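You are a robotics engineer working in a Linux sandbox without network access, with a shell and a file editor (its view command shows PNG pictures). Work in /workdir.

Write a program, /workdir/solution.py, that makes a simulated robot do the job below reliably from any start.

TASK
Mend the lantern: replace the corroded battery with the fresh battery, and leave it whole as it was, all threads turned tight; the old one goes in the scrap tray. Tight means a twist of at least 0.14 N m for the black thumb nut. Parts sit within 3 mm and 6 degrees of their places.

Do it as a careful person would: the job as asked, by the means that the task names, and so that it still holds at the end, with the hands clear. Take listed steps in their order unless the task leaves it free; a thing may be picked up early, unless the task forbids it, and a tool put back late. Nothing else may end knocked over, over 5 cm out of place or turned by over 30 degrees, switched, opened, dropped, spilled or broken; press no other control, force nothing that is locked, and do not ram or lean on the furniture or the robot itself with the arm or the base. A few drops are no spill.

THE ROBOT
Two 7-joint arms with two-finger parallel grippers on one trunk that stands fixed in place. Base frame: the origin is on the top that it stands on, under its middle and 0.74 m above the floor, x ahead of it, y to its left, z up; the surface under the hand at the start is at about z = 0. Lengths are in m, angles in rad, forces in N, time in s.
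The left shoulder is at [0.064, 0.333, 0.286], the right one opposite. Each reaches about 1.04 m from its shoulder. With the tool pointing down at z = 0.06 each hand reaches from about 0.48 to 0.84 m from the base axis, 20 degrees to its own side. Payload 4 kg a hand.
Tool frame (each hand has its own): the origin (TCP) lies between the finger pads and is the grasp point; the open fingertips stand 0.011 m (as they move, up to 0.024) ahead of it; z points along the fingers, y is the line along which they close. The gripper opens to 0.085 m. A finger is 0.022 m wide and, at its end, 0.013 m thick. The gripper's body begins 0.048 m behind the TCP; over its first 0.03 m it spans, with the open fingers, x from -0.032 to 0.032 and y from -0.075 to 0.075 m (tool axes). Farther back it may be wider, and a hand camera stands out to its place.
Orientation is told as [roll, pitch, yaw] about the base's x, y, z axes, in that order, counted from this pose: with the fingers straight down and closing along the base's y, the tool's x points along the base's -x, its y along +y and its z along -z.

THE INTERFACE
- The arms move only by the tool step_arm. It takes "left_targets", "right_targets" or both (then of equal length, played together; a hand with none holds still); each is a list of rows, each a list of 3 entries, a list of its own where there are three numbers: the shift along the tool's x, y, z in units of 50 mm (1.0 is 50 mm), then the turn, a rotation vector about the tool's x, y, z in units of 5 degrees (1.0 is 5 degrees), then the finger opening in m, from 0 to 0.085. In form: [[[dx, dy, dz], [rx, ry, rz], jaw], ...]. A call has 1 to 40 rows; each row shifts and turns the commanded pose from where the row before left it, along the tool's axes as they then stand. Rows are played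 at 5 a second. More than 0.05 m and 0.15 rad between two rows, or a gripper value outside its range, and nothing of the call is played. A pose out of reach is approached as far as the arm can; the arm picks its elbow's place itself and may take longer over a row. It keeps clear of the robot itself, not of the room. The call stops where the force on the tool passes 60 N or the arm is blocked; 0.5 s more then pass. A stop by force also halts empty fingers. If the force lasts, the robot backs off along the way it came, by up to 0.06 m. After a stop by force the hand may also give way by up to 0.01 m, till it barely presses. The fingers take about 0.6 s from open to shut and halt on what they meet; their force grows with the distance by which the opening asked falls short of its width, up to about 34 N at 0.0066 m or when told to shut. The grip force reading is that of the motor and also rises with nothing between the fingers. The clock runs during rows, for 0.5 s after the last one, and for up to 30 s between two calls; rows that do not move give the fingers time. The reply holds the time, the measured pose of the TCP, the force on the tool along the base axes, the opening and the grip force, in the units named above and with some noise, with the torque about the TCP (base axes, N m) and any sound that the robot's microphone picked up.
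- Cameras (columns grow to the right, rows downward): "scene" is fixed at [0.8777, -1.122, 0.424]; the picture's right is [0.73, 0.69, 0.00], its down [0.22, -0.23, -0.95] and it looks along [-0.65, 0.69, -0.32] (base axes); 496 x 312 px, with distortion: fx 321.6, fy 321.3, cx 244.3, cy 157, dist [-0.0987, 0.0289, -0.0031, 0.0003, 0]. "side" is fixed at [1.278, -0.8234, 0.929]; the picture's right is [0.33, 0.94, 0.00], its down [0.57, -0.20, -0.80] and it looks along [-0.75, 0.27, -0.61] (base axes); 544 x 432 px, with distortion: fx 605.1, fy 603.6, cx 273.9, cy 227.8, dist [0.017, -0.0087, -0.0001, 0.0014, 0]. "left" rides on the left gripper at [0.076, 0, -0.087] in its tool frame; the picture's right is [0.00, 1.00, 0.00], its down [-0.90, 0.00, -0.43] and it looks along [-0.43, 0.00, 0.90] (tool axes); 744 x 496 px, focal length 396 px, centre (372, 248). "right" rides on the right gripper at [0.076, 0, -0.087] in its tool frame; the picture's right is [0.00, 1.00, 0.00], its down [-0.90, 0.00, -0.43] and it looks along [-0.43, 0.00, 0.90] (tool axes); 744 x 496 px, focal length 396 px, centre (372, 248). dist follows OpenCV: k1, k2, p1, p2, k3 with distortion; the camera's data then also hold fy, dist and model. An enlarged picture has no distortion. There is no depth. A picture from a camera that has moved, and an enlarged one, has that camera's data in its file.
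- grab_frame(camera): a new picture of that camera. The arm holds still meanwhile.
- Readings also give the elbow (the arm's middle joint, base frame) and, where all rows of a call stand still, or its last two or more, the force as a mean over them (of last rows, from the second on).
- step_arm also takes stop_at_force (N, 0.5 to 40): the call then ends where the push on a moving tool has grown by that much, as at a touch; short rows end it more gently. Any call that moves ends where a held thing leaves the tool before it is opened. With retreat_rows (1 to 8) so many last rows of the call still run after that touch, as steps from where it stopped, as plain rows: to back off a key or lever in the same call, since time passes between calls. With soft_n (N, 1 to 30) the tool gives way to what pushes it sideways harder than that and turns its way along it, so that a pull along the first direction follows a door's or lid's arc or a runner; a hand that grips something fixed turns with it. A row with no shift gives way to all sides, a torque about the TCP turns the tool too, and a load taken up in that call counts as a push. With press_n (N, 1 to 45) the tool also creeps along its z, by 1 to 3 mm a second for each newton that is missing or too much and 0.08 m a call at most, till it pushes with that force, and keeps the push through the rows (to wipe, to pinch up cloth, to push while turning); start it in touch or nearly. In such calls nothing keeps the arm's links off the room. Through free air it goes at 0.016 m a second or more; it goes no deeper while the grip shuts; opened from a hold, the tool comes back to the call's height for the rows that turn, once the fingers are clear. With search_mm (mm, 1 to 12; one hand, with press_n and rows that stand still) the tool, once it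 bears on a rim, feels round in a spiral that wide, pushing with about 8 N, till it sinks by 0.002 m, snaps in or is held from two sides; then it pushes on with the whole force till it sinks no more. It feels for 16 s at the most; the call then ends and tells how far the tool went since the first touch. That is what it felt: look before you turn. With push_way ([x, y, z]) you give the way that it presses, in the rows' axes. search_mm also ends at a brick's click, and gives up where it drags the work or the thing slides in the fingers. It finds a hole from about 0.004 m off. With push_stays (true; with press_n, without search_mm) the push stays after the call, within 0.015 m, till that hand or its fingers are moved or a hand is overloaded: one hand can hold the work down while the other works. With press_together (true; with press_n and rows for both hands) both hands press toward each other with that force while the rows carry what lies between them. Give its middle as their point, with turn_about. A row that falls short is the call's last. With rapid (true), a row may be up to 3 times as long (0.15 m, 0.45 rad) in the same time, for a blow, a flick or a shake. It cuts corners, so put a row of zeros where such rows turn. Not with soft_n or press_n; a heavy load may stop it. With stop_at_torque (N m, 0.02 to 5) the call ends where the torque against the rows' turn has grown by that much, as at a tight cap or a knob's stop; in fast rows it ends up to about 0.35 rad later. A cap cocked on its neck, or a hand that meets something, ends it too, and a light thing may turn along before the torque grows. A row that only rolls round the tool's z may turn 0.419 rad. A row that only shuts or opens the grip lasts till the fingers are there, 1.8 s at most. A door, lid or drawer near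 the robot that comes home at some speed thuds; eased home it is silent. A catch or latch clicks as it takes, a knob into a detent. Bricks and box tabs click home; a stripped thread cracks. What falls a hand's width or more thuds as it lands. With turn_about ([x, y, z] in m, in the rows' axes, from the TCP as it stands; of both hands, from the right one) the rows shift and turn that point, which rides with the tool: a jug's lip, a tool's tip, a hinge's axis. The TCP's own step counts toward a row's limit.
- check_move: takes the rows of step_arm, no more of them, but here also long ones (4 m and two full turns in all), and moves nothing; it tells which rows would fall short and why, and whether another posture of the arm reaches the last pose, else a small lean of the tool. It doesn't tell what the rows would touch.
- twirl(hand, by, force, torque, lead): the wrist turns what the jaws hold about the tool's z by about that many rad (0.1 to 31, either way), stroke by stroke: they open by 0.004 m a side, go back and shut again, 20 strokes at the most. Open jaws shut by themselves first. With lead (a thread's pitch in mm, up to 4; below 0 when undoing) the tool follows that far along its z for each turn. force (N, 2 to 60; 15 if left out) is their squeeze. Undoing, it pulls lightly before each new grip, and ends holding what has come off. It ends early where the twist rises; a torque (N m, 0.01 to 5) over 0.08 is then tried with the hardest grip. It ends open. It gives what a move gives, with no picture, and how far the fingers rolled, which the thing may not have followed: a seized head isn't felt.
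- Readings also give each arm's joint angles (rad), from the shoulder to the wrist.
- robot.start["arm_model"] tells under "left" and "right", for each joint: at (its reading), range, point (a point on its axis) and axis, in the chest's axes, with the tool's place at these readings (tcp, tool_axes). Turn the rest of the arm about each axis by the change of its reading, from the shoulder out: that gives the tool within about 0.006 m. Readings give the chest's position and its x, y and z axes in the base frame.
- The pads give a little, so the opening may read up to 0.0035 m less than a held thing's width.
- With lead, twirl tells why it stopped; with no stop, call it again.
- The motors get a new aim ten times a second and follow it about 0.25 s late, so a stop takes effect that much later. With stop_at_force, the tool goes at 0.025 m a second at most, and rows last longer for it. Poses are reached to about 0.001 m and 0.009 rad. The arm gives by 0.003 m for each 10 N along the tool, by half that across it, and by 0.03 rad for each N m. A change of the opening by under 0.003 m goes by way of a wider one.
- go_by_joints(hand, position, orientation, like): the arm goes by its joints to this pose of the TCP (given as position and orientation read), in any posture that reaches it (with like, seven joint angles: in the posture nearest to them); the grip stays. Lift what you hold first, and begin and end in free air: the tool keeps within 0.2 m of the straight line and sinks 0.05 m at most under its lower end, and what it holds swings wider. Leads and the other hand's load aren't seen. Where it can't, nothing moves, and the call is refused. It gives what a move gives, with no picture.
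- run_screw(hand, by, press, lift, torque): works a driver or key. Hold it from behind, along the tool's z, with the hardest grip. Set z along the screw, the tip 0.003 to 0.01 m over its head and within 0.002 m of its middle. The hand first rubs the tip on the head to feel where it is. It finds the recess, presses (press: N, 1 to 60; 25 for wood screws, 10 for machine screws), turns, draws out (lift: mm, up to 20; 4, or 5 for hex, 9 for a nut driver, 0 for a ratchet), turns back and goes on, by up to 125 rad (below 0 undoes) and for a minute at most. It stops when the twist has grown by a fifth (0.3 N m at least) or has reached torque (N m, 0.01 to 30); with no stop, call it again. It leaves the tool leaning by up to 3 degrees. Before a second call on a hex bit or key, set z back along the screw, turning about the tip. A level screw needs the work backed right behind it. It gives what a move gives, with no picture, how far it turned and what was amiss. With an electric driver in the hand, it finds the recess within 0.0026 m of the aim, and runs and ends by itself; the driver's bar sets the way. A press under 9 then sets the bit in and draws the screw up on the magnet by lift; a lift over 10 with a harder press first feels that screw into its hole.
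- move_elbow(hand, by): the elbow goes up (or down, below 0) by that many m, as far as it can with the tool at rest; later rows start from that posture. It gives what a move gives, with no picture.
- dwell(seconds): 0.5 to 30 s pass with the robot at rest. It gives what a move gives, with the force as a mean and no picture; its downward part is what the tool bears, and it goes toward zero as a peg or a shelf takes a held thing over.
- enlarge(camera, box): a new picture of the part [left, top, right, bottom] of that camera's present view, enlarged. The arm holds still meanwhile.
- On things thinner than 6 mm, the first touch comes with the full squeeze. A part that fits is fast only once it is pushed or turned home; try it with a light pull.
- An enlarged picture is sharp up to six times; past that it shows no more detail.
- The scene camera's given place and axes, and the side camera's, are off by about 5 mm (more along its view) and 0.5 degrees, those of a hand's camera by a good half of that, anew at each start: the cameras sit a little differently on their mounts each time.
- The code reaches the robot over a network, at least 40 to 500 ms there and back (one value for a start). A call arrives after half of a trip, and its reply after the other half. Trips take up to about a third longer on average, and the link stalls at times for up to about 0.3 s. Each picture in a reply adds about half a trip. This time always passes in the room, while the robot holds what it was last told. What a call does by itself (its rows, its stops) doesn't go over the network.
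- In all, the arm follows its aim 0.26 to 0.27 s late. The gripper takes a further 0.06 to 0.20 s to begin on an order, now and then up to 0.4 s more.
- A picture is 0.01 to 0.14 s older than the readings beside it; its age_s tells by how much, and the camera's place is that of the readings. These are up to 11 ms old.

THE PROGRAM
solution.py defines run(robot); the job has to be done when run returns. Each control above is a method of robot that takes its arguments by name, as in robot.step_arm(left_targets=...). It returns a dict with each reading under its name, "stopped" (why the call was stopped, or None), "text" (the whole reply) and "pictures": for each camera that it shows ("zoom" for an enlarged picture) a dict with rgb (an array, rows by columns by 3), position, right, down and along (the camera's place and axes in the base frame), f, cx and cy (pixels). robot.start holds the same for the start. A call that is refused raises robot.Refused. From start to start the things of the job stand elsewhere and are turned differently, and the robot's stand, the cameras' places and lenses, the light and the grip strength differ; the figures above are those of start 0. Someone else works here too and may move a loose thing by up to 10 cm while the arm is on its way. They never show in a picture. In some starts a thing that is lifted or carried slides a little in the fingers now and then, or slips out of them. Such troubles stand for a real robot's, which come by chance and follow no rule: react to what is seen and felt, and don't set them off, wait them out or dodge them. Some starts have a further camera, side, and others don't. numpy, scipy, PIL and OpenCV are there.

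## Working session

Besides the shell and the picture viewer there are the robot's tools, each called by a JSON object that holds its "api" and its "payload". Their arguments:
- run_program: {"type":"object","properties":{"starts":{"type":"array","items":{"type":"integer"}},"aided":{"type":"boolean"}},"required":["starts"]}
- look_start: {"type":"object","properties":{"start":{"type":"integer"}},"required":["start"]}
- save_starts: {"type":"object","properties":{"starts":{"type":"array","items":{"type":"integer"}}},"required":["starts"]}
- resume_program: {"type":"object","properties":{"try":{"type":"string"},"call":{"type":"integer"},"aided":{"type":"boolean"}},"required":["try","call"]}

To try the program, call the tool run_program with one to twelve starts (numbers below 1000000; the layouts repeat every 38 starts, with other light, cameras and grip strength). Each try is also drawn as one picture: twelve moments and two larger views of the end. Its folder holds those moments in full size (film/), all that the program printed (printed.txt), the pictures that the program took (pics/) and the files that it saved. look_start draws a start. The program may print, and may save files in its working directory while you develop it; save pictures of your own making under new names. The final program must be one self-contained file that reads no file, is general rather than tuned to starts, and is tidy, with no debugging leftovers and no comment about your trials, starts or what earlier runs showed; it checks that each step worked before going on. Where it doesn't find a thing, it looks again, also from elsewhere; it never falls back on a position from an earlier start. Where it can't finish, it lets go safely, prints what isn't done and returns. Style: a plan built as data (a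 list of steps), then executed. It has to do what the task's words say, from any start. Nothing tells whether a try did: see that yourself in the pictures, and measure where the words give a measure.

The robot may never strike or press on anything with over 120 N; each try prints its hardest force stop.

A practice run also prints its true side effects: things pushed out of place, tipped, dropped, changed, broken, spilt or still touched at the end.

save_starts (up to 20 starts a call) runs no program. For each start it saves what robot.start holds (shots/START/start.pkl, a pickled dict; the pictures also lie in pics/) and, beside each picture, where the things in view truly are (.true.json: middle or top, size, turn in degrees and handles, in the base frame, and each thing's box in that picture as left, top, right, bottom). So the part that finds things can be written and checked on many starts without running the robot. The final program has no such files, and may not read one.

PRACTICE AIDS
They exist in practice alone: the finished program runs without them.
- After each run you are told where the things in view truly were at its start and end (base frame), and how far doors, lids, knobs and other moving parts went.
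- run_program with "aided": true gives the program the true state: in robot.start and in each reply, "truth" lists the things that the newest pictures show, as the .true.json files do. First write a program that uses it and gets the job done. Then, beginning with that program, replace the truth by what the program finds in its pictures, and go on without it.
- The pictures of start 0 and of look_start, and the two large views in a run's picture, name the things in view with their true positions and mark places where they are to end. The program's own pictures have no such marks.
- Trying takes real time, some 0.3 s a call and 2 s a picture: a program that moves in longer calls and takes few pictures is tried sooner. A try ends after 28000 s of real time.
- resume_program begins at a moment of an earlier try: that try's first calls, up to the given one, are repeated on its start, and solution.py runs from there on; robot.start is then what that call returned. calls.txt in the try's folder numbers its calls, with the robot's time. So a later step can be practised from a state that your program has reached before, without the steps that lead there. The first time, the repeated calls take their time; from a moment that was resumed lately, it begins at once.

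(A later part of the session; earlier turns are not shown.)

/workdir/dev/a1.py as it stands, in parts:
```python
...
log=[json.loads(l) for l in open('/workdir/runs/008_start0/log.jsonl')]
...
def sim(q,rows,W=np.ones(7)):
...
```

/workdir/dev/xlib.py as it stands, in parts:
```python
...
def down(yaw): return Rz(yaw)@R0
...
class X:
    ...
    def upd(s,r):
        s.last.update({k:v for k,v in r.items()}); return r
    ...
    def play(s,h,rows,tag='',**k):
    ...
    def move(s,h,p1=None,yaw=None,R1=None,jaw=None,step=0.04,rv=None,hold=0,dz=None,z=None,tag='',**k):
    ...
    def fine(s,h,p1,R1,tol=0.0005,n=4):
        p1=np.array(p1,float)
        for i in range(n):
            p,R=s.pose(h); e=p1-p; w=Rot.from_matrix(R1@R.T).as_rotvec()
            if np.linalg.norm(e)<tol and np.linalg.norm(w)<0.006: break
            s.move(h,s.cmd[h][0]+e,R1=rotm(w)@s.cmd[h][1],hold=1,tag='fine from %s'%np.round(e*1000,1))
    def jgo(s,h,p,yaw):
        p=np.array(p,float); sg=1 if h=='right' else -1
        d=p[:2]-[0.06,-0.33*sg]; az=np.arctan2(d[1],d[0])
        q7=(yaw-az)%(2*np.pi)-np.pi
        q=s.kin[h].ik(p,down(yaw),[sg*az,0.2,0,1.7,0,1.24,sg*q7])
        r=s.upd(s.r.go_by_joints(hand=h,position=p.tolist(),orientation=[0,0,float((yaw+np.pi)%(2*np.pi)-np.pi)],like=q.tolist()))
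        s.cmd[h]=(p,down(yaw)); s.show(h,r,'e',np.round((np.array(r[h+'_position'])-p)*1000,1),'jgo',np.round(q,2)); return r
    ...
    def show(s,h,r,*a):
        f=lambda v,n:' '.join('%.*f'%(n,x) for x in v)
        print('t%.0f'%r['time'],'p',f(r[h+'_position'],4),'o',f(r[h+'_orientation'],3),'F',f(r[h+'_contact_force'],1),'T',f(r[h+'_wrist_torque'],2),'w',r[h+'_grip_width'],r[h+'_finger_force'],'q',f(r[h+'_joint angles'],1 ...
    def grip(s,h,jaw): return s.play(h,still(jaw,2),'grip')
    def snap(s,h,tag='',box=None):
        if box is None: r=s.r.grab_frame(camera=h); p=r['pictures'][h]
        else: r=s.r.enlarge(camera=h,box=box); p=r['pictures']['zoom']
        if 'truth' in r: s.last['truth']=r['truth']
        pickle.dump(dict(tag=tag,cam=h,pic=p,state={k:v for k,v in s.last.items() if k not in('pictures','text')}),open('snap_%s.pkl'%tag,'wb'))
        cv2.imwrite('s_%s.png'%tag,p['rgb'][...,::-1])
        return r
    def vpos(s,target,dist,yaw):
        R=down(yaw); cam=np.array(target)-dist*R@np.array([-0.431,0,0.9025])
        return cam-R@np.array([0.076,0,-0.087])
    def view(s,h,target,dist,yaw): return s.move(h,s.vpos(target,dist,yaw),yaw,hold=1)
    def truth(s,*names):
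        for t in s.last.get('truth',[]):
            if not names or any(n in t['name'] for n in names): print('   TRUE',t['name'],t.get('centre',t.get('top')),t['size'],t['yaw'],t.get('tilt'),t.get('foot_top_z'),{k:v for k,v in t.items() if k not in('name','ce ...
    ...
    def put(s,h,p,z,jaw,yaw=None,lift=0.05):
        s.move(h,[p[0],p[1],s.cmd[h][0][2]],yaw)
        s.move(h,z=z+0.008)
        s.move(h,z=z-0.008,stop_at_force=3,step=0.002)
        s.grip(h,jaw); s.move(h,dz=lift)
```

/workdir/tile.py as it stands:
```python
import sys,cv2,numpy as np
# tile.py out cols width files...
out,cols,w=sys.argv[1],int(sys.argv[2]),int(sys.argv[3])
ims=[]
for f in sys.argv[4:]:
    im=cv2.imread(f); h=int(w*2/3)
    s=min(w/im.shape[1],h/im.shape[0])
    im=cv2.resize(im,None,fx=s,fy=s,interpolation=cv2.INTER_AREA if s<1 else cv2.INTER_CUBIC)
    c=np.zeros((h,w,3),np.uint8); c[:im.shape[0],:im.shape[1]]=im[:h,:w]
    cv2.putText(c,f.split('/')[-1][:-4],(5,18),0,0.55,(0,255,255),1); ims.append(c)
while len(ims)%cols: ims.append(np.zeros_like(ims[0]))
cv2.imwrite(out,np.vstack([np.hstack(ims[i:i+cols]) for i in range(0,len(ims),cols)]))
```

```bash
cd /workdir; cat > dev/a2.py <<'E'
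exec(open('/workdir/dev/a1.py').read().split('for i,l in enumerate')[0])
Q=[np.array(l['reply'].get('right_joint angles',[np.nan]*7)) for l in log]
for W in [np.ones(7),np.array([1,1,1,1,1,1,.5]),np.array([1,1,1,1,1,1,.25]),np.array([1,1,1,1,.5,.5,.5]),np.array([1,1,1,1,.25,.25,.25]),np.array([1,1,1,1,1,1,.1])]:
    print(W)
    for i in (5,6,47,48,49):
        print('  ',i,sim(Q[i-1],log[i]['args']['right_targets'],W)-Q[i])
for i in range(44,75): print(i,log[i]['call'],Q[i],log[i]['reply'].get("right joints allow a turn about the tool's z of"),log[i]['reply'].get('right_elbow'))
E
python3 dev/a2.py
```

```text
[1. 1. 1. 1. 1. 1. 1.]
   5 [-0.065  0.005 -0.073 -0.004  0.008  0.005 -0.012]
   6 [-0.052  0.003 -0.046 -0.005 -0.006  0.     0.015]
   47 [ 0.641 -0.761  1.357  0.014 -0.806 -0.476  1.103]
   48 [-0.561  0.052 -0.615 -0.02   0.101  0.01  -0.114]
   49 [ 0.597 -0.799  1.358  0.017 -0.819 -0.519  1.142]
[1.  1.  1.  1.  1.  1.  0.5]
   5 [-0.179  0.008 -0.188 -0.007  0.013  0.005 -0.018]
   6 [ 0.021  0.001  0.028 -0.003 -0.008  0.     0.018]
   47 [ 0.212 -0.707  0.881  0.004 -0.707 -0.47   0.991]
   48 [-0.228  0.018 -0.251 -0.012  0.034  0.006 -0.039]
   49 [ 0.168 -0.743  0.881  0.008 -0.719 -0.513  1.028]
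[1.   1.   1.   1.   1.   1.   0.25]
   5 [-0.473  0.021 -0.49  -0.015  0.032  0.005 -0.039]
   6 [ 0.148 -0.002  0.158  0.001 -0.009 -0.     0.022]
   47 [ 0.1    0.209 -0.15   0.001  0.078  0.224 -0.212]
   48 [ 0.189 -0.002  0.19   0.    -0.013  0.006  0.017]
   49 [ 0.09   0.185 -0.133  0.006  0.069  0.199 -0.188]
[1.  1.  1.  1.  0.5 0.5 0.5]
   5 [-0.178  0.008 -0.188 -0.007  0.013  0.005 -0.018]
   6 [ 0.021  0.001  0.028 -0.003 -0.008  0.     0.018]
   47 [ 0.227 -0.71   0.898  0.004 -0.713 -0.471  0.997]
   48 [-0.3    0.023 -0.329 -0.014  0.046  0.007 -0.051]
   49 [ 0.183 -0.747  0.899  0.008 -0.725 -0.514  1.035]
[1.   1.   1.   1.   0.25 0.25 0.25]
   5 [-0.469  0.02  -0.487 -0.015  0.032  0.005 -0.038]
   6 [ 0.148 -0.002  0.158  0.001 -0.009 -0.     0.022]
   47 [-0.049 -0.118  0.078 -0.001 -0.068 -0.114  0.121]
   48 [ 0.032  0.004  0.025 -0.004  0.002  0.006 -0.001]
   49 [-0.065 -0.145  0.097  0.003 -0.074 -0.148  0.147]
[1.  1.  1.  1.  1.  1.  0.1]
   5 [-0.956  1.065 -2.031 -0.026  0.915  0.761 -1.453]
   6 [ 0.425 -0.009  0.44   0.008 -0.009 -0.     0.027]
   47 [ 1.001  0.883 -1.144  0.024 -0.504  1.273 -1.652]
   48 [ 1.254  0.014  1.34   0.026 -0.109  0.012  0.168]
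   49 [ 0.99   0.845 -1.118  0.028 -0.525  1.234 -1.621]
44 step_arm [-0.257  0.061 -0.155  2.283  0.014  0.799 -2.211] [0.873, -5.236] [0.0821, -0.3431, 0.7059]
45 step_arm [-0.257  0.061 -0.155  2.283  0.014  0.799 -2.211] [0.873, -5.236] [0.0821, -0.3431, 0.7059]
46 step_arm [-0.262  0.066 -0.152  2.276  0.007  0.806 -2.204] [0.873, -6.283] [0.0849, -0.3462, 0.7053]
47 step_arm [-1.19   0.841 -1.813  2.253  0.848  1.285  1.052] [5.236, -2.618] [0.1643, -0.6196, 0.5701]
48 step_arm [-0.302  0.063 -0.188  2.279  0.009  0.801 -2.201] [0.873, -5.236] [0.0822, -0.3425, 0.7051]
49 step_arm [-1.18   0.876 -1.843  2.253  0.862  1.323  1.018] [5.236, -2.618] [0.1666, -0.6306, 0.5607]
50 step_arm [-0.279  0.061 -0.164  2.276  0.     0.808 -2.196] [0.873, -6.283] [0.0834, -0.3428, 0.7094]
51 step_arm [-1.182  0.86  -1.836  2.251  0.855  1.311  1.028] [5.236, -2.618] [0.1669, -0.6282, 0.5668]
52 step_arm [-0.382  0.063 -0.283  2.274  0.021  0.808 -2.222] [0.873, -5.236] [0.0821, -0.3435, 0.708]
53 step_arm [-1.166  0.904 -1.866  2.251  0.873  1.356  0.991] [5.061, -2.618] [0.1755, -0.6332, 0.5528]
54 step_arm [-0.3    0.061 -0.183  2.271  0.003  0.815 -2.192] [0.873, -5.236] [0.0809, -0.3402, 0.7041]
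55 step_arm [-1.201  0.834 -1.819  2.248  0.838  1.286  1.068] [5.236, -2.618] [0.1591, -0.6215, 0.5716]
56 step_arm [-0.211  0.054 -0.101  2.276  0.     0.812 -2.196] [0.873, -5.236] [0.0797, -0.3394, 0.7071]
57 step_arm [-1.216  0.794 -1.796  2.25   0.819  1.248  1.098] [5.236, -2.618] [0.1504, -0.6117, 0.5876]
58 step_arm [-0.311  0.054 -0.204  2.272  0.012  0.815 -2.208] [0.873, -5.236] [0.0786, -0.3461, 0.7046]
59 step_arm [-1.182  0.874 -1.852  2.246  0.855  1.33   1.018] [5.236, -2.618] [0.1665, -0.6275, 0.5606]
60 step_arm [-1.185  0.873 -1.852  2.246  0.853  1.328  1.016] [5.236, -2.618] [0.1661, -0.631, 0.5618]
61 step_arm [-1.183  0.873 -1.85   2.246  0.855  1.328  1.014] [5.236, -2.618] [0.1661, -0.631, 0.5618]
62 enlarge [nan nan nan nan nan nan nan] None None
63 step_arm [-0.271  0.054 -0.157  2.269  0.003  0.819 -2.197] [0.873, -5.236] [0.0767, -0.3403, 0.7052]
64 step_arm [-1.18   0.881 -1.857  2.244  0.859  1.34   1.018] [5.236, -2.618] [0.1693, -0.6334, 0.5599]
65 step_arm [-1.183  0.88  -1.857  2.244  0.857  1.339  1.016] [5.236, -2.618] [0.1679, -0.6329, 0.5571]
66 step_arm [-1.182  0.878 -1.857  2.246  0.859  1.337  1.012] [5.236, -2.618] [0.169, -0.6305, 0.5593]
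67 enlarge [nan nan nan nan nan nan nan] None None
68 step_arm [-0.471  0.061 -0.372  2.264  0.024  0.819 -2.224] [0.873, -5.236] [0.0774, -0.3462, 0.7081]
69 step_arm [-1.166  0.923 -1.894  2.25   0.876  1.382  0.967] [5.236, -2.618] [0.1761, -0.6395, 0.5436]
70 step_arm [-1.169  0.922 -1.899  2.244  0.869  1.388  0.97 ] [5.236, -2.618] [0.1759, -0.6401, 0.5416]
71 step_arm [-1.166  0.93  -1.911  2.241  0.869  1.403  0.963] [5.236, -2.618] [0.1797, -0.6419, 0.5445]
72 step_arm [-1.185  0.911 -1.955  2.197  0.826  1.445  0.993] [5.236, -2.618] [0.1716, -0.6412, 0.5506]
73 grab_frame [nan nan nan nan nan nan nan] None None
74 step_arm [-1.213  0.876 -2.025  2.124  0.759  1.515  1.035] [5.236, -2.443] [0.1575, -0.6338, 0.5594]
```

```bash
cd /workdir; cat > dev/x5.py <<'E'
def weigh(x,h,tag):
    r=x.upd(x.r.dwell(seconds=2)); x.show(h,r,tag)
def run(robot):
    x=X(robot); h='right'; T0=time.time(); x.jaw[h]=0.018
    L=np.array([0.277,-0.411,0.152]); a=np.radians(-117); ex=np.array([np.cos(a),np.sin(a),0]); ey=np.array([-np.sin(a),np.cos(a),0])
    Y=a+np.pi; SB=[235,165,385,285]
    x.move(h,z=0.33)
    x.jgo(h,[0.38,-0.56,0.3],Y+1.57); x.put(h,[0.38,-0.56],0.023,0.04); x.move(h,z=0.3)
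    x.jgo(h,x.vpos(L,0.2,Y),Y); x.snap(h,'nonuts'); x.truth('body','hood')
    x.snap(h,'nonutz',[310,40,434,123])
    x.move(h,[L[0],L[1],0.22],jaw=0.04); x.move(h,z=0.183); x.fine(h,[L[0],L[1],0.183],down(Y),n=2)
    x.grip(h,0); x.move(h,dz=0.04,step=0.005,stop_at_force=15); weigh(x,h,'hood'); x.snap(h,'hoodup'); x.snap('side','hoodup_s',SB); x.snap('scene','hoodup_c',[225,110,305,210]); x.truth('hood','globe')
    x.move(h,z=0.28); x.put(h,[0.68,-0.44],0.183-0.137,0.04); x.snap(h,'hoodpark'); x.truth('hood'); x.move(h,z=0.28,jaw=0.085)
    x.view(h,L*[1,1,0]+[0,0,0.1],0.24,Y); x.snap(h,'globe0'); x.snap('side','globe_s',SB);x.snap('scene','globe_c',[225,130,305,210])
    x.view(h,L*[1,1,0]+[0,0,0.1],0.24,Y+1.57); x.snap(h,'globe1'); x.truth('globe','deck')
    x.move(h,[L[0],L[1],0.2],Y); x.move(h,z=0.135,step=0.02); x.fine(h,[L[0],L[1],0.135],down(Y),n=2)
    x.grip(h,0.052); x.move(h,dz=0.08,step=0.005,stop_at_force=15); weigh(x,h,'globe'); x.snap(h,'globeup'); x.truth('globe','deck')
    x.move(h,z=0.28); x.put(h,[0.64,-0.62],0.135-0.072,0.085,lift=0.1); x.snap(h,'globepark'); x.truth('globe'); x.move(h,z=0.28)
    x.view(h,L*[1,1,0]+[0,0,0.08],0.24,Y); x.snap(h,'deck0'); x.snap('side','deck_s',SB);x.snap('scene','deck_c',[225,130,305,210])
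    x.move(h,[L[0],L[1],0.2],Y,jaw=0.05); x.move(h,z=0.13,step=0.02); x.fine(h,[L[0],L[1],0.13],down(Y),n=2)
    x.grip(h,0.0); x.move(h,dz=0.11,step=0.005,stop_at_force=15); weigh(x,h,'deck'); x.snap(h,'deckup'); x.snap('scene','deckup_c',[225,110,305,210]); x.truth()
    x.move(h,z=0.28); x.put(h,[0.44,-0.39],0.13-0.068,0.05,lift=0.1); x.snap(h,'deckpark'); x.truth('deck'); x.move(h,z=0.28,jaw=0.085)
    for i,y in enumerate([Y,Y+1.57,Y+3.14]):
        x.jgo(h,x.vpos(L*[1,1,0]+[0,0,0.05],0.26,y),y); x.snap(h,'in%d'%i); x.snap(h,'inz%d'%i,[222,130,522,330])
    x.snap('side','in_s',SB);x.snap('scene','in_c',[225,130,305,210]); x.truth()
    print('end',time.time()-T0)
E
cat dev/xlib.py dev/x5.py > solution.py
```

```text
(no output)
```

{"api": "resume_program", "payload": {"try": "008_start0", "call": 75, "aided": true}}

```text
start 0: the program ran to its end; ended at 371 s after 82 calls; force stops 0; side effects: none; picture: runs/009_start0/film.png
truly, at the start (base frame, m): red lantern body middle [0.278, -0.412, 0.08], turned -118.0 degrees; fresh battery middle [0.553, -0.535, 0.024], turned 24.0 degrees; white lamp deck middle [0.278, -0.412, 0.101], turned -118.0 degrees; clear lantern globe middle [0.278, -0.412, 0.107], turned -118.0 degrees; red lantern hood middle [0.278, -0.412, 0.159], turned -118.0 degrees; black thumb nut middle [0.308, -0.356, 0.161], turned -118.0 degrees; black thumb nut middle [0.248, -0.468, 0.161], turned -118.0 degrees; scrap top [0.467, -0.662, 0.004], turned -46.0 degrees; leaflet middle [0.443, -0.074, 0.133], turned -29.0 degrees; scrap tray middle [0.467, -0.662, 0.016], turned -46.0 degrees
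truly, at the end (base frame, m): red lantern body middle [0.276, -0.412, 0.08], turned -117.0 degrees; fresh battery middle [0.553, -0.535, 0.024], turned 24.0 degrees; yellow hold-down bar middle [0.29, -0.384, 0.059], turned -116.0 degrees; white lamp deck middle [0.438, -0.392, 0.033], turned -114.0 degrees; clear lantern globe middle [0.637, -0.621, 0.035], turned -117.0 degrees; red lantern hood middle [0.68, -0.442, 0.022], turned -117.0 degrees; black thumb nut middle [0.381, -0.559, 0.009], turned -156.0 degrees; black thumb nut middle [0.29, -0.64, 0.009], turned -132.0 degrees; corroded battery middle [0.276, -0.412, 0.029], turned -116.0 degrees; scrap top [0.467, -0.662, 0.004], turned -46.0 degrees; leaflet middle [0.443, -0.074, 0.133], turned -29.0 degrees; scrap tray middle [0.467, -0.662, 0.016], turned -46.0 degrees
o 0.000 0.000 1.101 F 0.2 0.4 0.5 T 0.09 -0.08 0.00 w 0.0239 33.4 q -0.2 0.6 -0.1 2.0 0.1 0.5 -1.9 e [-1.2  0.3  9.9]  stopped in row 6 (right hand): the force on the tool changed by as much as was asked; the commanded pose now lies on the row's line, as far along as the tool got
t353 p 0.4387 -0.3897 0.0639 o 0.000 0.000 1.103 F -0.3 0.1 0.1 T 0.00 -0.01 -0.03 w 0.0499 0.0 q -0.2 0.6 -0.1 2.0 0.1 0.5 -1.9 e [-0.1  0.   0. ] grip
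t354 p 0.4382 -0.3896 0.1669 o -0.002 -0.002 1.103 F -0.3 -0.2 0.0 T -0.05 -0.03 -0.02 w 0.0499 0.1 q -0.2 0.4 -0.1 1.9 0.0 0.9 -1.9 e [-0.6  0.1  3. ] 
   TRUE white lamp deck [0.438, -0.392, 0.033] [0.156, 0.1, 0.066] -114.0 0 [0.0, 0.066] 
t356 p 0.4388 -0.3925 0.2788 o -0.004 -0.002 1.101 F -0.4 0.8 0.3 T 0.03 0.02 -0.01 w 0.0852 0.1 q -0.2 0.2 -0.0 1.7 0.0 1.2 -1.9 e [ 0.  -2.8 -1.2] 
t358 p 0.2605 -0.4436 0.1978 o -0.002 -0.002 1.101 F 0.3 -0.4 -0.6 T -0.01 0.01 0.00 w 0.0852 0.1 q -0.4 -0.0 0.1 2.3 0.0 0.9 -1.5 e [-0.1 -0.5  0.2] jgo [-0.52 -0.03  0.    2.29  0.    0.88 -1.52]
t364 p 0.3088 -0.4272 0.1982 o 0.003 -0.002 2.667 F 0.9 0.3 0.0 T 0.00 0.03 0.00 w 0.0852 0.0 q -0.3 0.1 0.0 2.2 0.0 0.9 -0.1 e [-0.3  0.2  0.5] jgo [-0.38  0.06  0.    2.2   0.    0.89 -0.09]
t370 p 0.2929 -0.3788 0.1974 o 0.002 0.000 -2.042 F -0.6 -0.7 0.3 T 0.01 0.00 -0.02 w 0.0852 0.0 q -0.3 -0.0 -0.1 2.3 0.0 0.9 1.3 e [-0.5  0.1 -0.3] jgo [-0.21 -0.01  0.    2.27  0.    0.88  1.31]
   TRUE red lantern body [0.276, -0.412, 0.08] [0.156, 0.1, 0.159] -117.0 0 [0.0, 0.159] 
   TRUE fresh battery [0.553, -0.535, 0.024] [0.105, 0.047, 0.047] 24.0 0 [0.0, 0.047] 
   TRUE yellow hold-down bar [0.29, -0.384, 0.059] [0.016, 0.086, 0.014] -116.0 0 [0.052, 0.066] 
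   TRUE white lamp deck [0.438, -0.392, 0.033] [0.156, 0.1, 0.066] -114.0 0 [0.0, 0.066] 
   TRUE clear lantern globe [0.637, -0.621, 0.035] [0.058, 0.058, 0.07] -117.0 0 [0.0, 0.07] 
   TRUE red lantern hood [0.68, -0.442, 0.022] [0.156, 0.1, 0.044] -117.0 0 [0.0, 0.044] 
   TRUE black thumb nut [0.381, -0.559, 0.009] [0.022, 0.022, 0.018] -156.0 0 [0.0, 0.018] 
   TRUE black thumb nut [0.29, -0.64, 0.009] [0.022, 0.022, 0.018] -132.0 0 [0.0, 0.018] 
   TRUE corroded battery [0.276, -0.412, 0.029] [0.105, 0.047, 0.047] -116.0 0 [0.005, 0.052] 
   TRUE scrap [0.467, -0.662, 0.004] [0.164, 0.124] -46.0 None None 
   TRUE leaflet [0.443, -0.074, 0.133] [0.42, 0.193, 0.265] -29.0 0 [0.0, 0.265] 
   TRUE scrap tray [0.467, -0.662, 0.016] [0.17, 0.13, 0.032] -46.0 0 [0.0, 0.032] 
end 127.82016515731812
```

```bash
cd /workdir; cd runs/009_start0; grep -E 'hood|globe|deck|grip|stopped' printed.txt | cut -c1-170 | head -40; python3 ../../tile.py ../../pics/t.png 3 620 s_nonuts.png s_nonutz.png s_hoodup.png s_hoodup_c.png s_globe0.png s_globe1.png s_globe_s.png s_globeup.png s_globepark.png s_deck0.png s_deck_s.png s_deckup.png;  python3 ../../tile.py ../../pics/t2.png 3 620 s_inz0.png s_inz1.png s_inz2.png s_in0.png s_in_s.png s_deckup_c.png
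```

```text
t251 p 0.3805 -0.5595 0.0254 o 0.000 0.002 2.667 F 0.0 -0.2 0.5 T 0.03 -0.01 0.01 w 0.0213 12.4 q -0.6 0.7 0.0 2.0 -0.0 0.4 0.2 e [ 0.5  0.5 10.4]  stopped in row 5 (righ
t252 p 0.3805 -0.5595 0.0253 o 0.000 0.002 2.667 F -0.4 0.3 -0.3 T 0.02 -0.04 -0.01 w 0.0395 0.0 q -0.6 0.7 0.0 2.0 -0.0 0.4 0.2 e [ 0.   0.  -0.1] grip
   TRUE red lantern hood [0.279, -0.414, 0.159] [0.156, 0.1, 0.044] -117.0 0 [0.137, 0.181] 
t268 p 0.2779 -0.4110 0.1821 o -0.002 0.005 1.101 F 2.2 -1.5 -0.3 T -0.02 -0.04 -0.01 w 0.0134 33.9 q -0.4 0.0 -0.0 2.3 0.0 0.8 -1.7 e [1.  0.5 0.1] grip
t273 p 0.2763 -0.4112 0.2224 o 0.002 0.005 1.101 F -0.5 -0.6 -1.5 T -0.02 0.00 0.03 w 0.0134 33.9 q -0.4 -0.1 -0.0 2.2 0.0 1.0 -1.7 hood
   TRUE clear lantern globe [0.277, -0.413, 0.107] [0.058, 0.058, 0.07] -117.0 0 [0.072, 0.142] 
   TRUE red lantern hood [0.276, -0.413, 0.2] [0.156, 0.1, 0.044] -117.0 1 [0.177, 0.222] 
t283 p 0.6812 -0.4406 0.0449 o 0.003 0.005 1.101 F -0.5 0.2 -0.8 T 0.04 0.06 0.03 w 0.0134 33.9 q -0.2 1.0 -0.0 1.1 0.0 1.1 -1.9 e [ 1.2 -0.6  6.9]  stopped in row 7 (rig
t284 p 0.6812 -0.4406 0.0449 o 0.003 0.005 1.101 F -0.1 0.6 1.0 T -0.01 -0.02 0.01 w 0.0393 0.0 q -0.2 1.0 -0.0 1.1 0.0 1.1 -1.9 e [0. 0. 0.] grip
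   TRUE red lantern hood [0.68, -0.442, 0.022] [0.156, 0.1, 0.044] -117.0 0 [0.0, 0.044] 
   TRUE white lamp deck [0.277, -0.413, 0.101] [0.156, 0.1, 0.066] -117.0 0 [0.068, 0.134] 
   TRUE clear lantern globe [0.277, -0.413, 0.107] [0.058, 0.058, 0.07] -117.0 0 [0.072, 0.142] 
t304 p 0.2778 -0.4115 0.1359 o 0.000 0.004 1.094 F 0.3 0.1 -0.5 T -0.02 0.04 0.02 w 0.0581 20.1 q -0.3 0.1 0.1 2.4 -0.0 0.6 -1.7 e [-0.9  2.  -2. ] grip
t311 p 0.2771 -0.4113 0.2145 o 0.000 0.004 1.094 F -0.3 -0.3 -0.3 T 0.02 -0.03 0.01 w 0.0581 20.1 q -0.3 -0.1 0.1 2.2 0.0 1.0 -1.7 globe
   TRUE white lamp deck [0.277, -0.413, 0.101] [0.156, 0.1, 0.066] -117.0 0 [0.068, 0.134] 
   TRUE clear lantern globe [0.276, -0.413, 0.186] [0.058, 0.058, 0.07] -117.0 0 [0.151, 0.221] 
t320 p 0.6378 -0.6196 0.0637 o 0.000 0.004 1.094 F -0.2 -0.3 1.1 T 0.00 -0.01 -0.04 w 0.0581 21.1 q -0.4 1.0 0.1 1.0 -0.1 1.1 -1.5 e [-2.2  0.4  8.7]  stopped in row 7 (r
t322 p 0.6380 -0.6193 0.0626 o 0.000 0.004 1.094 F -0.2 0.5 0.0 T 0.00 0.05 0.02 w 0.0851 0.0 q -0.4 1.0 0.1 1.0 -0.1 1.1 -1.5 e [ 0.2  0.3 -1.1] grip
   TRUE clear lantern globe [0.637, -0.621, 0.035] [0.058, 0.058, 0.07] -117.0 0 [0.0, 0.07] 
t336 p 0.2775 -0.4108 0.1300 o 0.001 0.000 1.101 F 0.5 -0.2 -0.2 T 0.04 -0.05 -0.05 w 0.0239 34.0 q -0.3 0.1 0.0 2.4 -0.0 0.6 -1.7 e [ 0.3 -2.4  0.9] grip
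t344 p 0.2767 -0.4095 0.2392 o 0.000 0.000 1.101 F -0.7 0.6 -0.4 T 0.03 -0.01 0.00 w 0.0239 33.5 q -0.3 -0.1 0.0 2.2 0.0 1.1 -1.7 deck
   TRUE white lamp deck [0.276, -0.412, 0.21] [0.156, 0.1, 0.066] -117.0 0 [0.177, 0.243] 
   TRUE clear lantern globe [0.637, -0.621, 0.035] [0.058, 0.058, 0.07] -117.0 0 [0.0, 0.07] 
   TRUE red lantern hood [0.68, -0.442, 0.022] [0.156, 0.1, 0.044] -117.0 0 [0.0, 0.044] 
t351 p 0.4388 -0.3897 0.0639 o 0.000 0.000 1.101 F 0.2 0.4 0.5 T 0.09 -0.08 0.00 w 0.0239 33.4 q -0.2 0.6 -0.1 2.0 0.1 0.5 -1.9 e [-1.2  0.3  9.9]  stopped in row 6 (righ
t353 p 0.4387 -0.3897 0.0639 o 0.000 0.000 1.103 F -0.3 0.1 0.1 T 0.00 -0.01 -0.03 w 0.0499 0.0 q -0.2 0.6 -0.1 2.0 0.1 0.5 -1.9 e [-0.1  0.   0. ] grip
   TRUE white lamp deck [0.438, -0.392, 0.033] [0.156, 0.1, 0.066] -114.0 0 [0.0, 0.066] 
   TRUE white lamp deck [0.438, -0.392, 0.033] [0.156, 0.1, 0.066] -114.0 0 [0.0, 0.066] 
   TRUE clear lantern globe [0.637, -0.621, 0.035] [0.058, 0.058, 0.07] -117.0 0 [0.0, 0.07] 
   TRUE red lantern hood [0.68, -0.442, 0.022] [0.156, 0.1, 0.044] -117.0 0 [0.0, 0.044] 
```

View /workdir/pics/t.png

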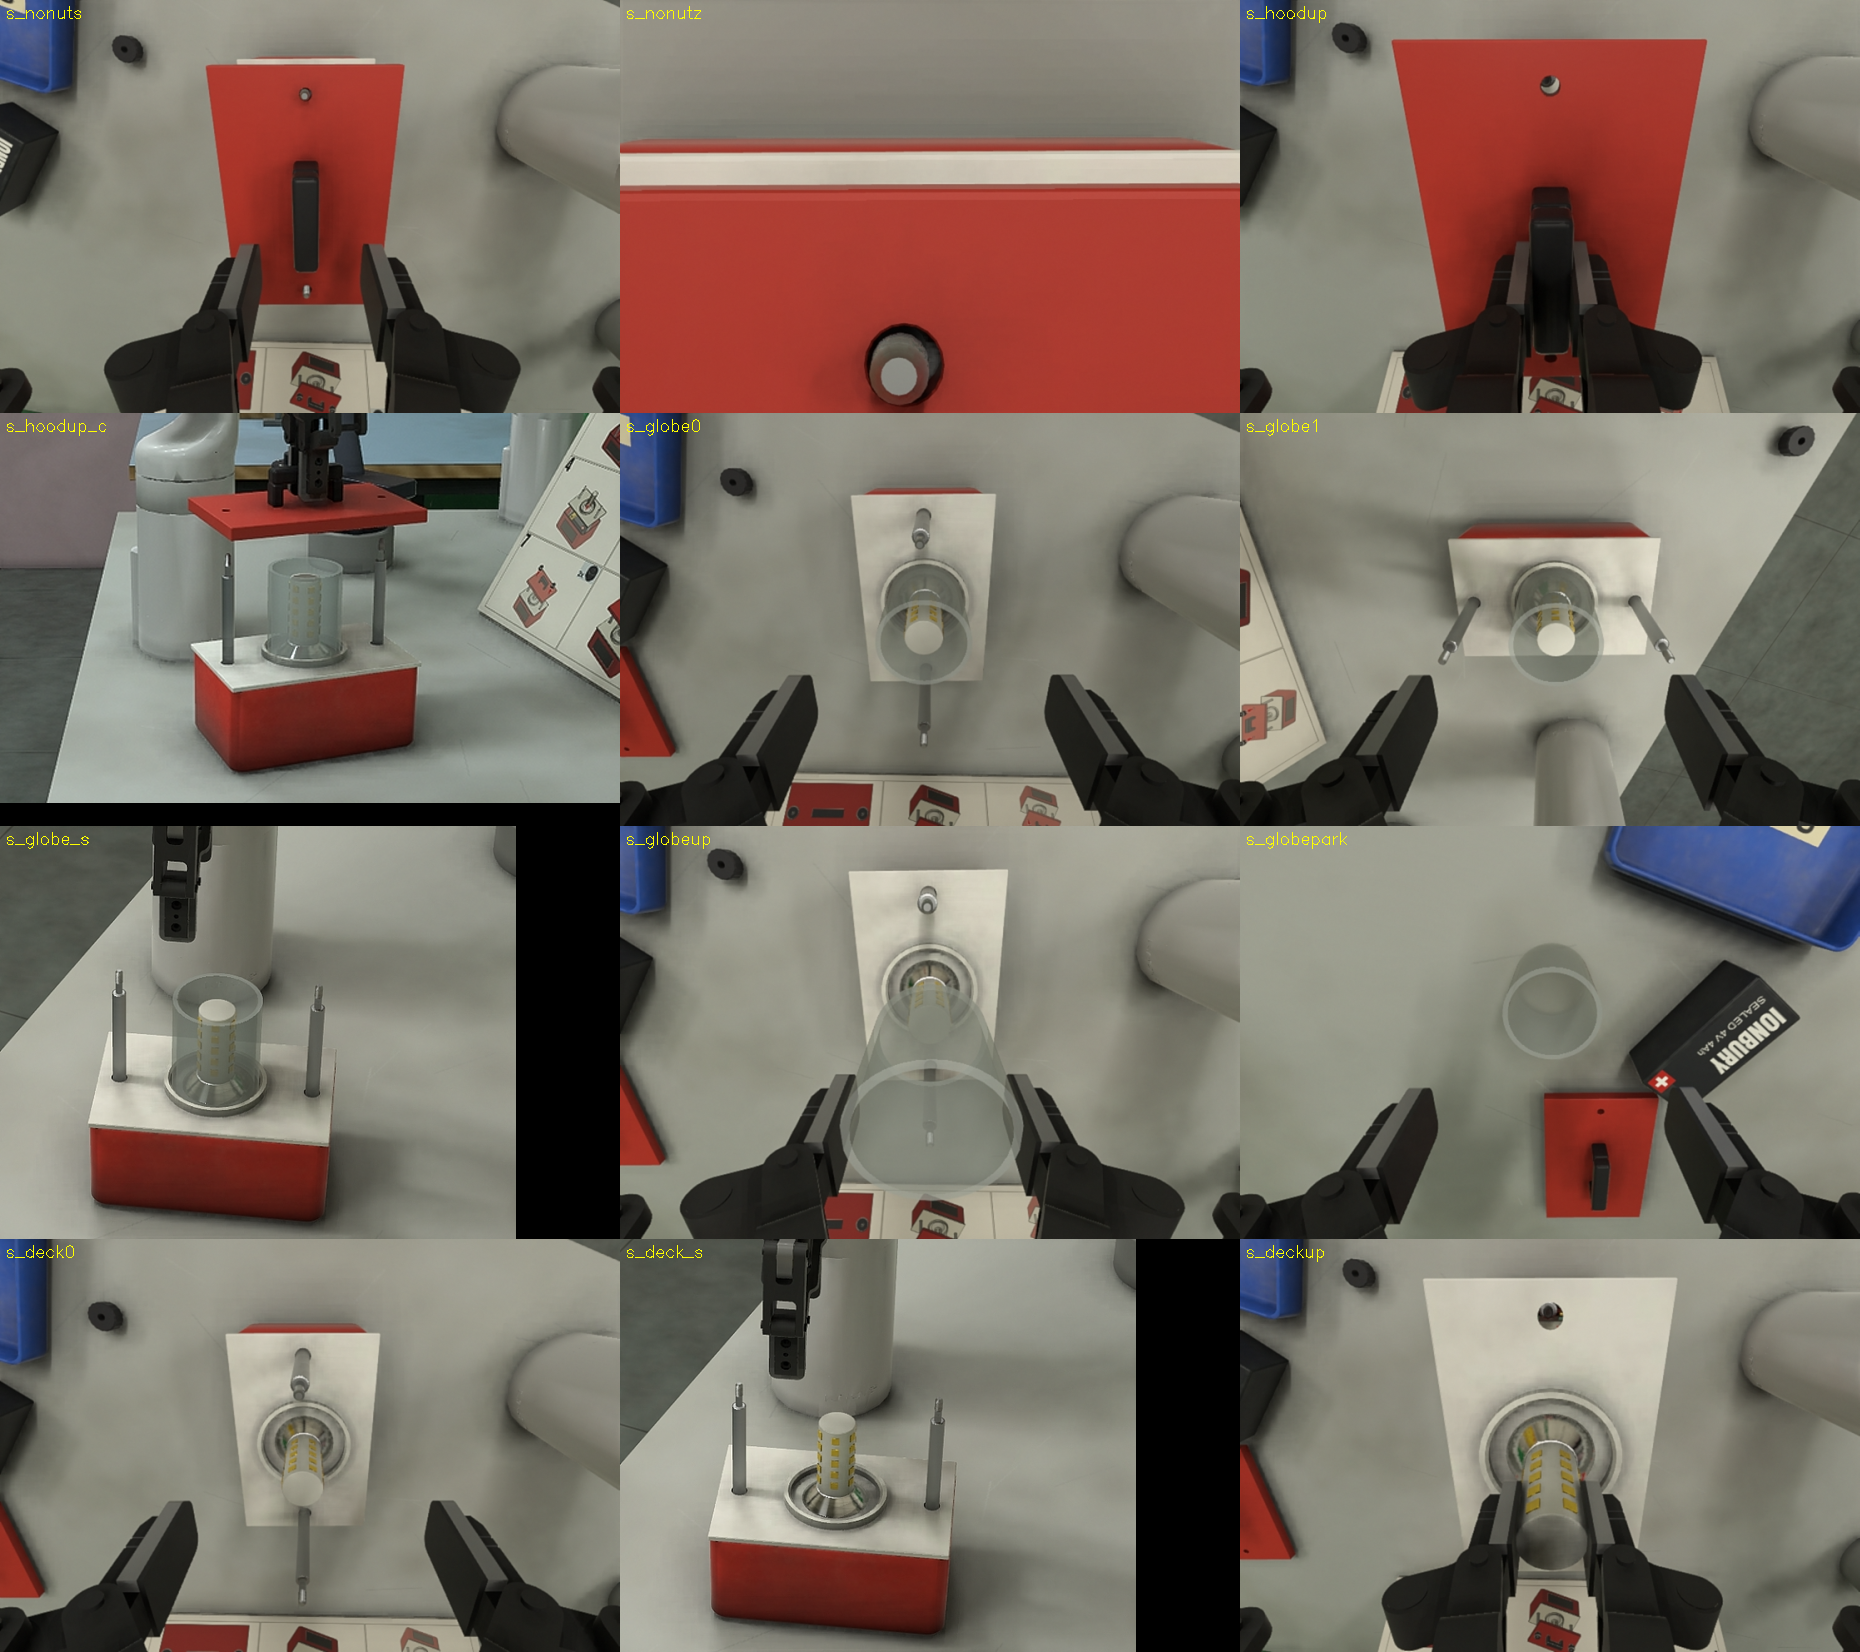

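View /workdir/pics/t2.png

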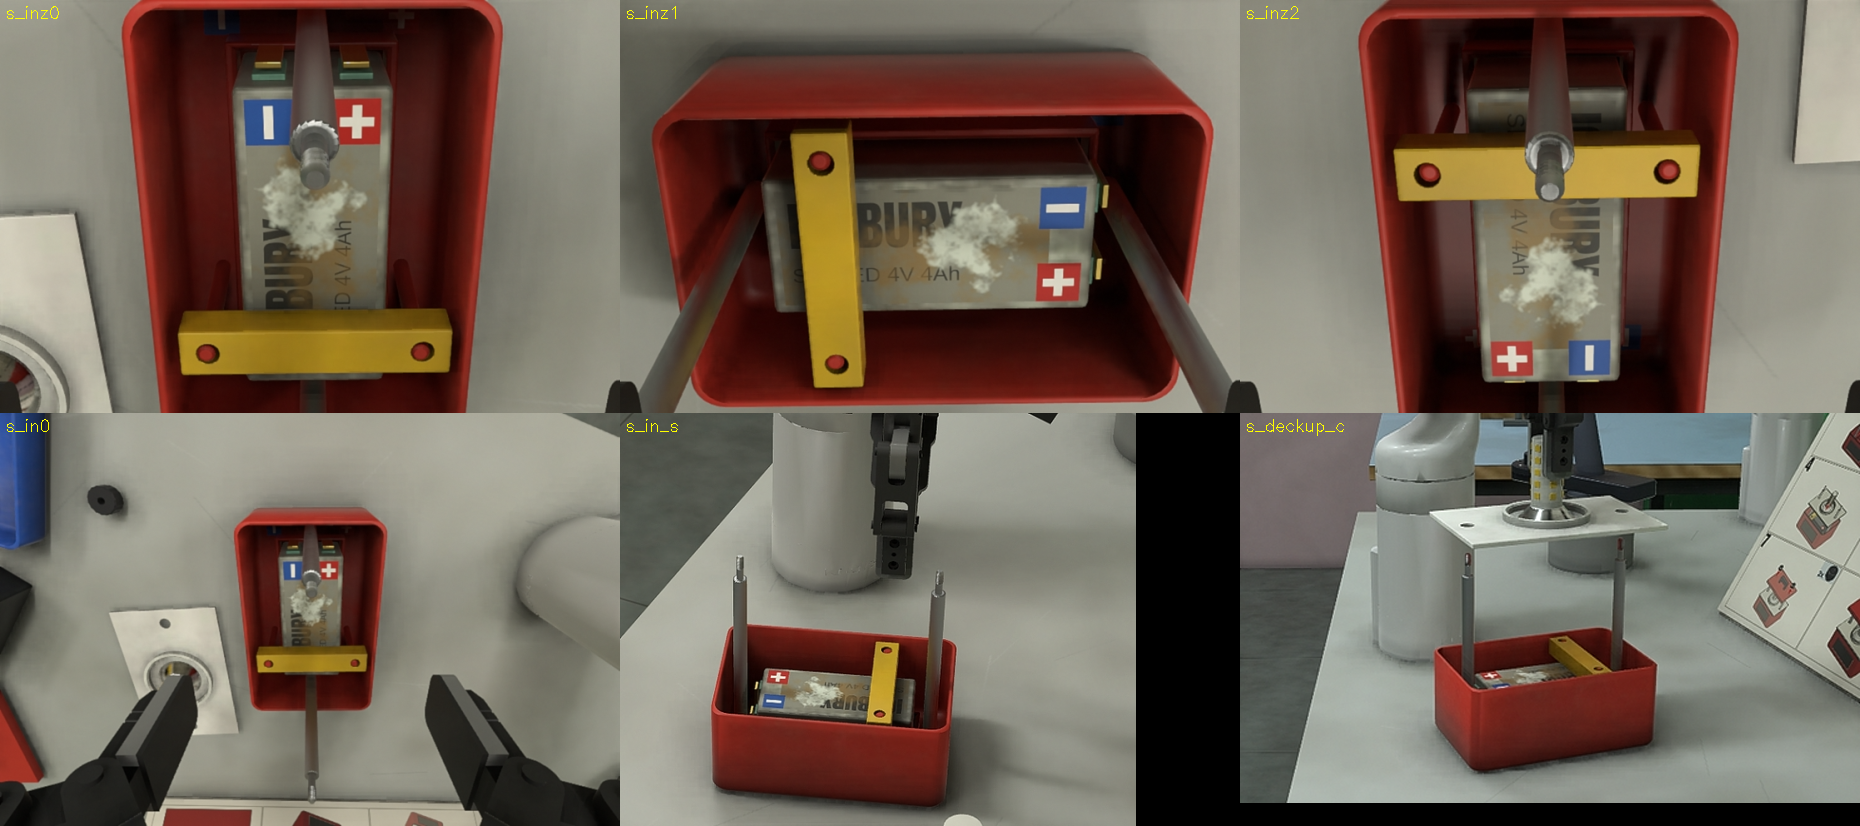

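```bash
cd /workdir; tail -2 runs/009_start0/calls.txt; cat > dev/x6.py <<'E'
def proj(pic,P):
    d=np.asarray(P)-pic['position']; z=d@pic['along']
    return pic['cx']+pic['f']*(d@pic['right'])/z, pic['cy']+pic['f']*(d@pic['down'])/z
def run(robot):
    x=X(robot); h='right'; T0=time.time()
    sc=robot.start['pictures']['scene']
    P=np.array([0.5,-0.72,0.2])
    v=P-sc['position']; az=np.arctan2(v[1],v[0])
    for i,(y,j) in enumerate([(az+np.pi/2,0.047),(az,0.016),(az-np.pi/2,0.085)]):
        x.jgo(h,P,y); x.grip(h,j); u,w=proj(sc,P+[0,0,0.1]); x.snap('scene','hand%d'%i,[int(u-100),max(0,int(w-85)),int(u+100),max(0,int(w-85))+170])
    for r in (0.27,0.36,0.55):
        az=-0.6; P=np.array([0.06+r*np.cos(az),-0.33+r*np.sin(az),0.26])
        for step,kw in ((0.41,{}),(0.25,{}),(0.14,{})):
            x.jgo(h,P,az+np.pi-2)
            n=int(round(4/step)); rows=[[[0,0,0],[0,0,-np.degrees(4/n)/5],0.03]]*n
            x.play(h,rows,'r %.2f step %.2f'%(r,step),**kw)
            rows=[[[0,0,0],[0,0,np.degrees(4/n)/5],0.03]]*n
            x.play(h,rows,'back',**kw)
    print('end',time.time()-T0)
E
cat dev/xlib.py dev/x6.py > solution.py
```

```text
156 370.7 s enlarge
157 371.0 s enlarge
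```

{"api": "run_program", "payload": {"starts": [0]}}

```text
start 0: the program ran to its end; ended at 143 s after 36 calls; force stops 0; side effects: none; picture: runs/010_start0/film.png
truly, at the start (base frame, m): red lantern body middle [0.278, -0.412, 0.08], turned -118.0 degrees; fresh battery middle [0.553, -0.535, 0.024], turned 24.0 degrees; white lamp deck middle [0.278, -0.412, 0.101], turned -118.0 degrees; clear lantern globe middle [0.278, -0.412, 0.107], turned -118.0 degrees; red lantern hood middle [0.278, -0.412, 0.159], turned -118.0 degrees; black thumb nut middle [0.308, -0.356, 0.161], turned -118.0 degrees; black thumb nut middle [0.248, -0.468, 0.161], turned -118.0 degrees; scrap top [0.467, -0.662, 0.004], turned -46.0 degrees; leaflet middle [0.443, -0.074, 0.133], turned -29.0 degrees; scrap tray middle [0.467, -0.662, 0.016], turned -46.0 degrees
truly, at the end (base frame, m): red lantern body middle [0.278, -0.412, 0.08], turned -118.0 degrees; fresh battery middle [0.553, -0.535, 0.024], turned 24.0 degrees; white lamp deck middle [0.278, -0.412, 0.101], turned -118.0 degrees; clear lantern globe middle [0.278, -0.412, 0.107], turned -118.0 degrees; red lantern hood middle [0.278, -0.412, 0.159], turned -118.0 degrees; black thumb nut middle [0.308, -0.356, 0.161], turned -118.0 degrees; black thumb nut middle [0.248, -0.468, 0.161], turned -118.0 degrees; scrap top [0.467, -0.662, 0.004], turned -46.0 degrees; scrap tray middle [0.467, -0.662, 0.016], turned -46.0 degrees; leaflet middle [0.443, -0.074, 0.133], turned -29.0 degrees
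w 0.0297 0.2 q -0.6 0.2 0.1 1.8 -0.0 1.1 -2.0 e [ 0.5 -0.  -0.2] jgo [-0.6   0.18  0.    1.82  0.    1.14 -2.  ]
t84 p 0.3573 -0.5336 0.2609 o 0.002 0.004 -1.740 F -0.7 -0.4 0.0 T 0.02 0.00 0.02 w 0.0297 0.1 q -1.6 0.7 -1.6 1.8 0.7 1.4 1.2 e [ 0.2 -0.3  0.9] r 0.36 step 0.25
t88 p 0.3569 -0.5334 0.2610 o -0.004 -0.003 0.541 F 0.3 0.2 -0.5 T -0.02 0.02 -0.02 w 0.0297 0.0 q -0.1 0.2 0.6 1.8 -0.1 1.1 -1.9 e [-0.2 -0.1  1. ] back
t90 p 0.3564 -0.5334 0.2598 o 0.005 0.000 0.544 F 0.3 0.2 0.7 T 0.01 -0.02 0.00 w 0.0297 0.1 q -0.5 0.2 0.1 1.8 -0.0 1.1 -2.0 e [-0.7 -0.1 -0.2] jgo [-0.6   0.18  0.    1.82  0.    1.14 -2.  ]
t97 p 0.3575 -0.5327 0.2597 o 0.000 0.002 -1.740 F -0.4 -0.7 0.3 T 0.02 -0.02 0.00 w 0.0297 0.1 q -1.0 0.2 -0.5 1.8 0.1 1.1 1.9 e [ 0.4  0.6 -0.3] r 0.36 step 0.14
t104 p 0.3573 -0.5337 0.2601 o 0.000 -0.004 0.539 F -0.4 0.3 -0.1 T -0.02 0.00 0.01 w 0.0297 0.1 q -0.6 0.2 0.1 1.8 -0.0 1.1 -2.0 e [ 0.2 -0.4  0.1] back
t106 p 0.5140 -0.6410 0.2598 o 0.000 -0.002 0.543 F -0.5 0.1 0.2 T 0.01 0.01 0.01 w 0.0297 0.1 q -0.6 0.6 0.1 1.2 -0.0 1.4 -2.0 e [ 0.1 -0.4 -0.2] jgo [-0.6   0.61  0.    1.15  0.    1.38 -2.  ]
t111 p 0.5134 -0.6413 0.2592 o 0.002 0.002 -1.740 F -0.8 0.0 -0.6 T 0.02 -0.05 0.01 w 0.0297 0.1 q -1.1 0.9 -1.2 1.1 0.8 1.6 1.5 e [-0.5 -0.7 -0.8] r 0.55 step 0.41
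t114 p 0.5141 -0.6404 0.2611 o 0.002 -0.002 0.539 F 0.7 0.4 -0.1 T -0.02 0.01 -0.01 w 0.0297 0.0 q -0.1 0.8 1.1 1.2 -0.7 1.6 -1.5 e [0.2 0.2 1.1] back
t118 p 0.5136 -0.6409 0.2604 o 0.002 0.003 0.541 F -0.4 -0.9 0.0 T -0.03 0.04 -0.01 w 0.0297 0.1 q -0.6 0.6 0.0 1.2 -0.0 1.4 -2.0 e [-0.3 -0.3  0.4] jgo [-0.6   0.61  0.    1.15  0.    1.38 -2.  ]
t123 p 0.5148 -0.6411 0.2596 o 0.002 0.000 -1.741 F 0.6 -0.3 0.1 T 0.02 0.00 0.01 w 0.0297 0.0 q -1.0 0.8 -0.9 1.1 0.6 1.5 1.6 e [ 0.9 -0.5 -0.4] r 0.55 step 0.25
t127 p 0.5143 -0.6400 0.2599 o 0.000 0.000 0.543 F 0.1 -0.2 0.5 T 0.01 0.03 0.00 w 0.0297 0.0 q -0.2 0.7 0.8 1.2 -0.5 1.5 -1.6 e [ 0.4  0.6 -0.1] back
t130 p 0.5138 -0.6404 0.2601 o 0.002 0.004 0.539 F -0.7 -0.1 -0.3 T 0.01 0.04 0.05 w 0.0297 0.1 q -0.6 0.6 0.1 1.1 -0.0 1.4 -2.0 e [-0.1  0.2  0.1] jgo [-0.6   0.61  0.    1.15  0.    1.38 -2.  ]
t137 p 0.5135 -0.6408 0.2588 o 0.004 -0.002 -1.743 F 0.6 1.0 -0.4 T -0.01 0.03 0.01 w 0.0297 0.0 q -1.0 0.8 -0.9 1.1 0.6 1.5 1.6 e [-0.4 -0.2 -1.2] r 0.55 step 0.14
t143 p 0.5144 -0.6411 0.2589 o -0.003 0.000 0.543 F 0.2 -0.6 -0.1 T 0.02 -0.03 0.00 w 0.0297 0.0 q -0.6 0.6 0.0 1.2 -0.0 1.4 -2.0 e [ 0.5 -0.5 -1.1] back
end 77.92132258415222
```

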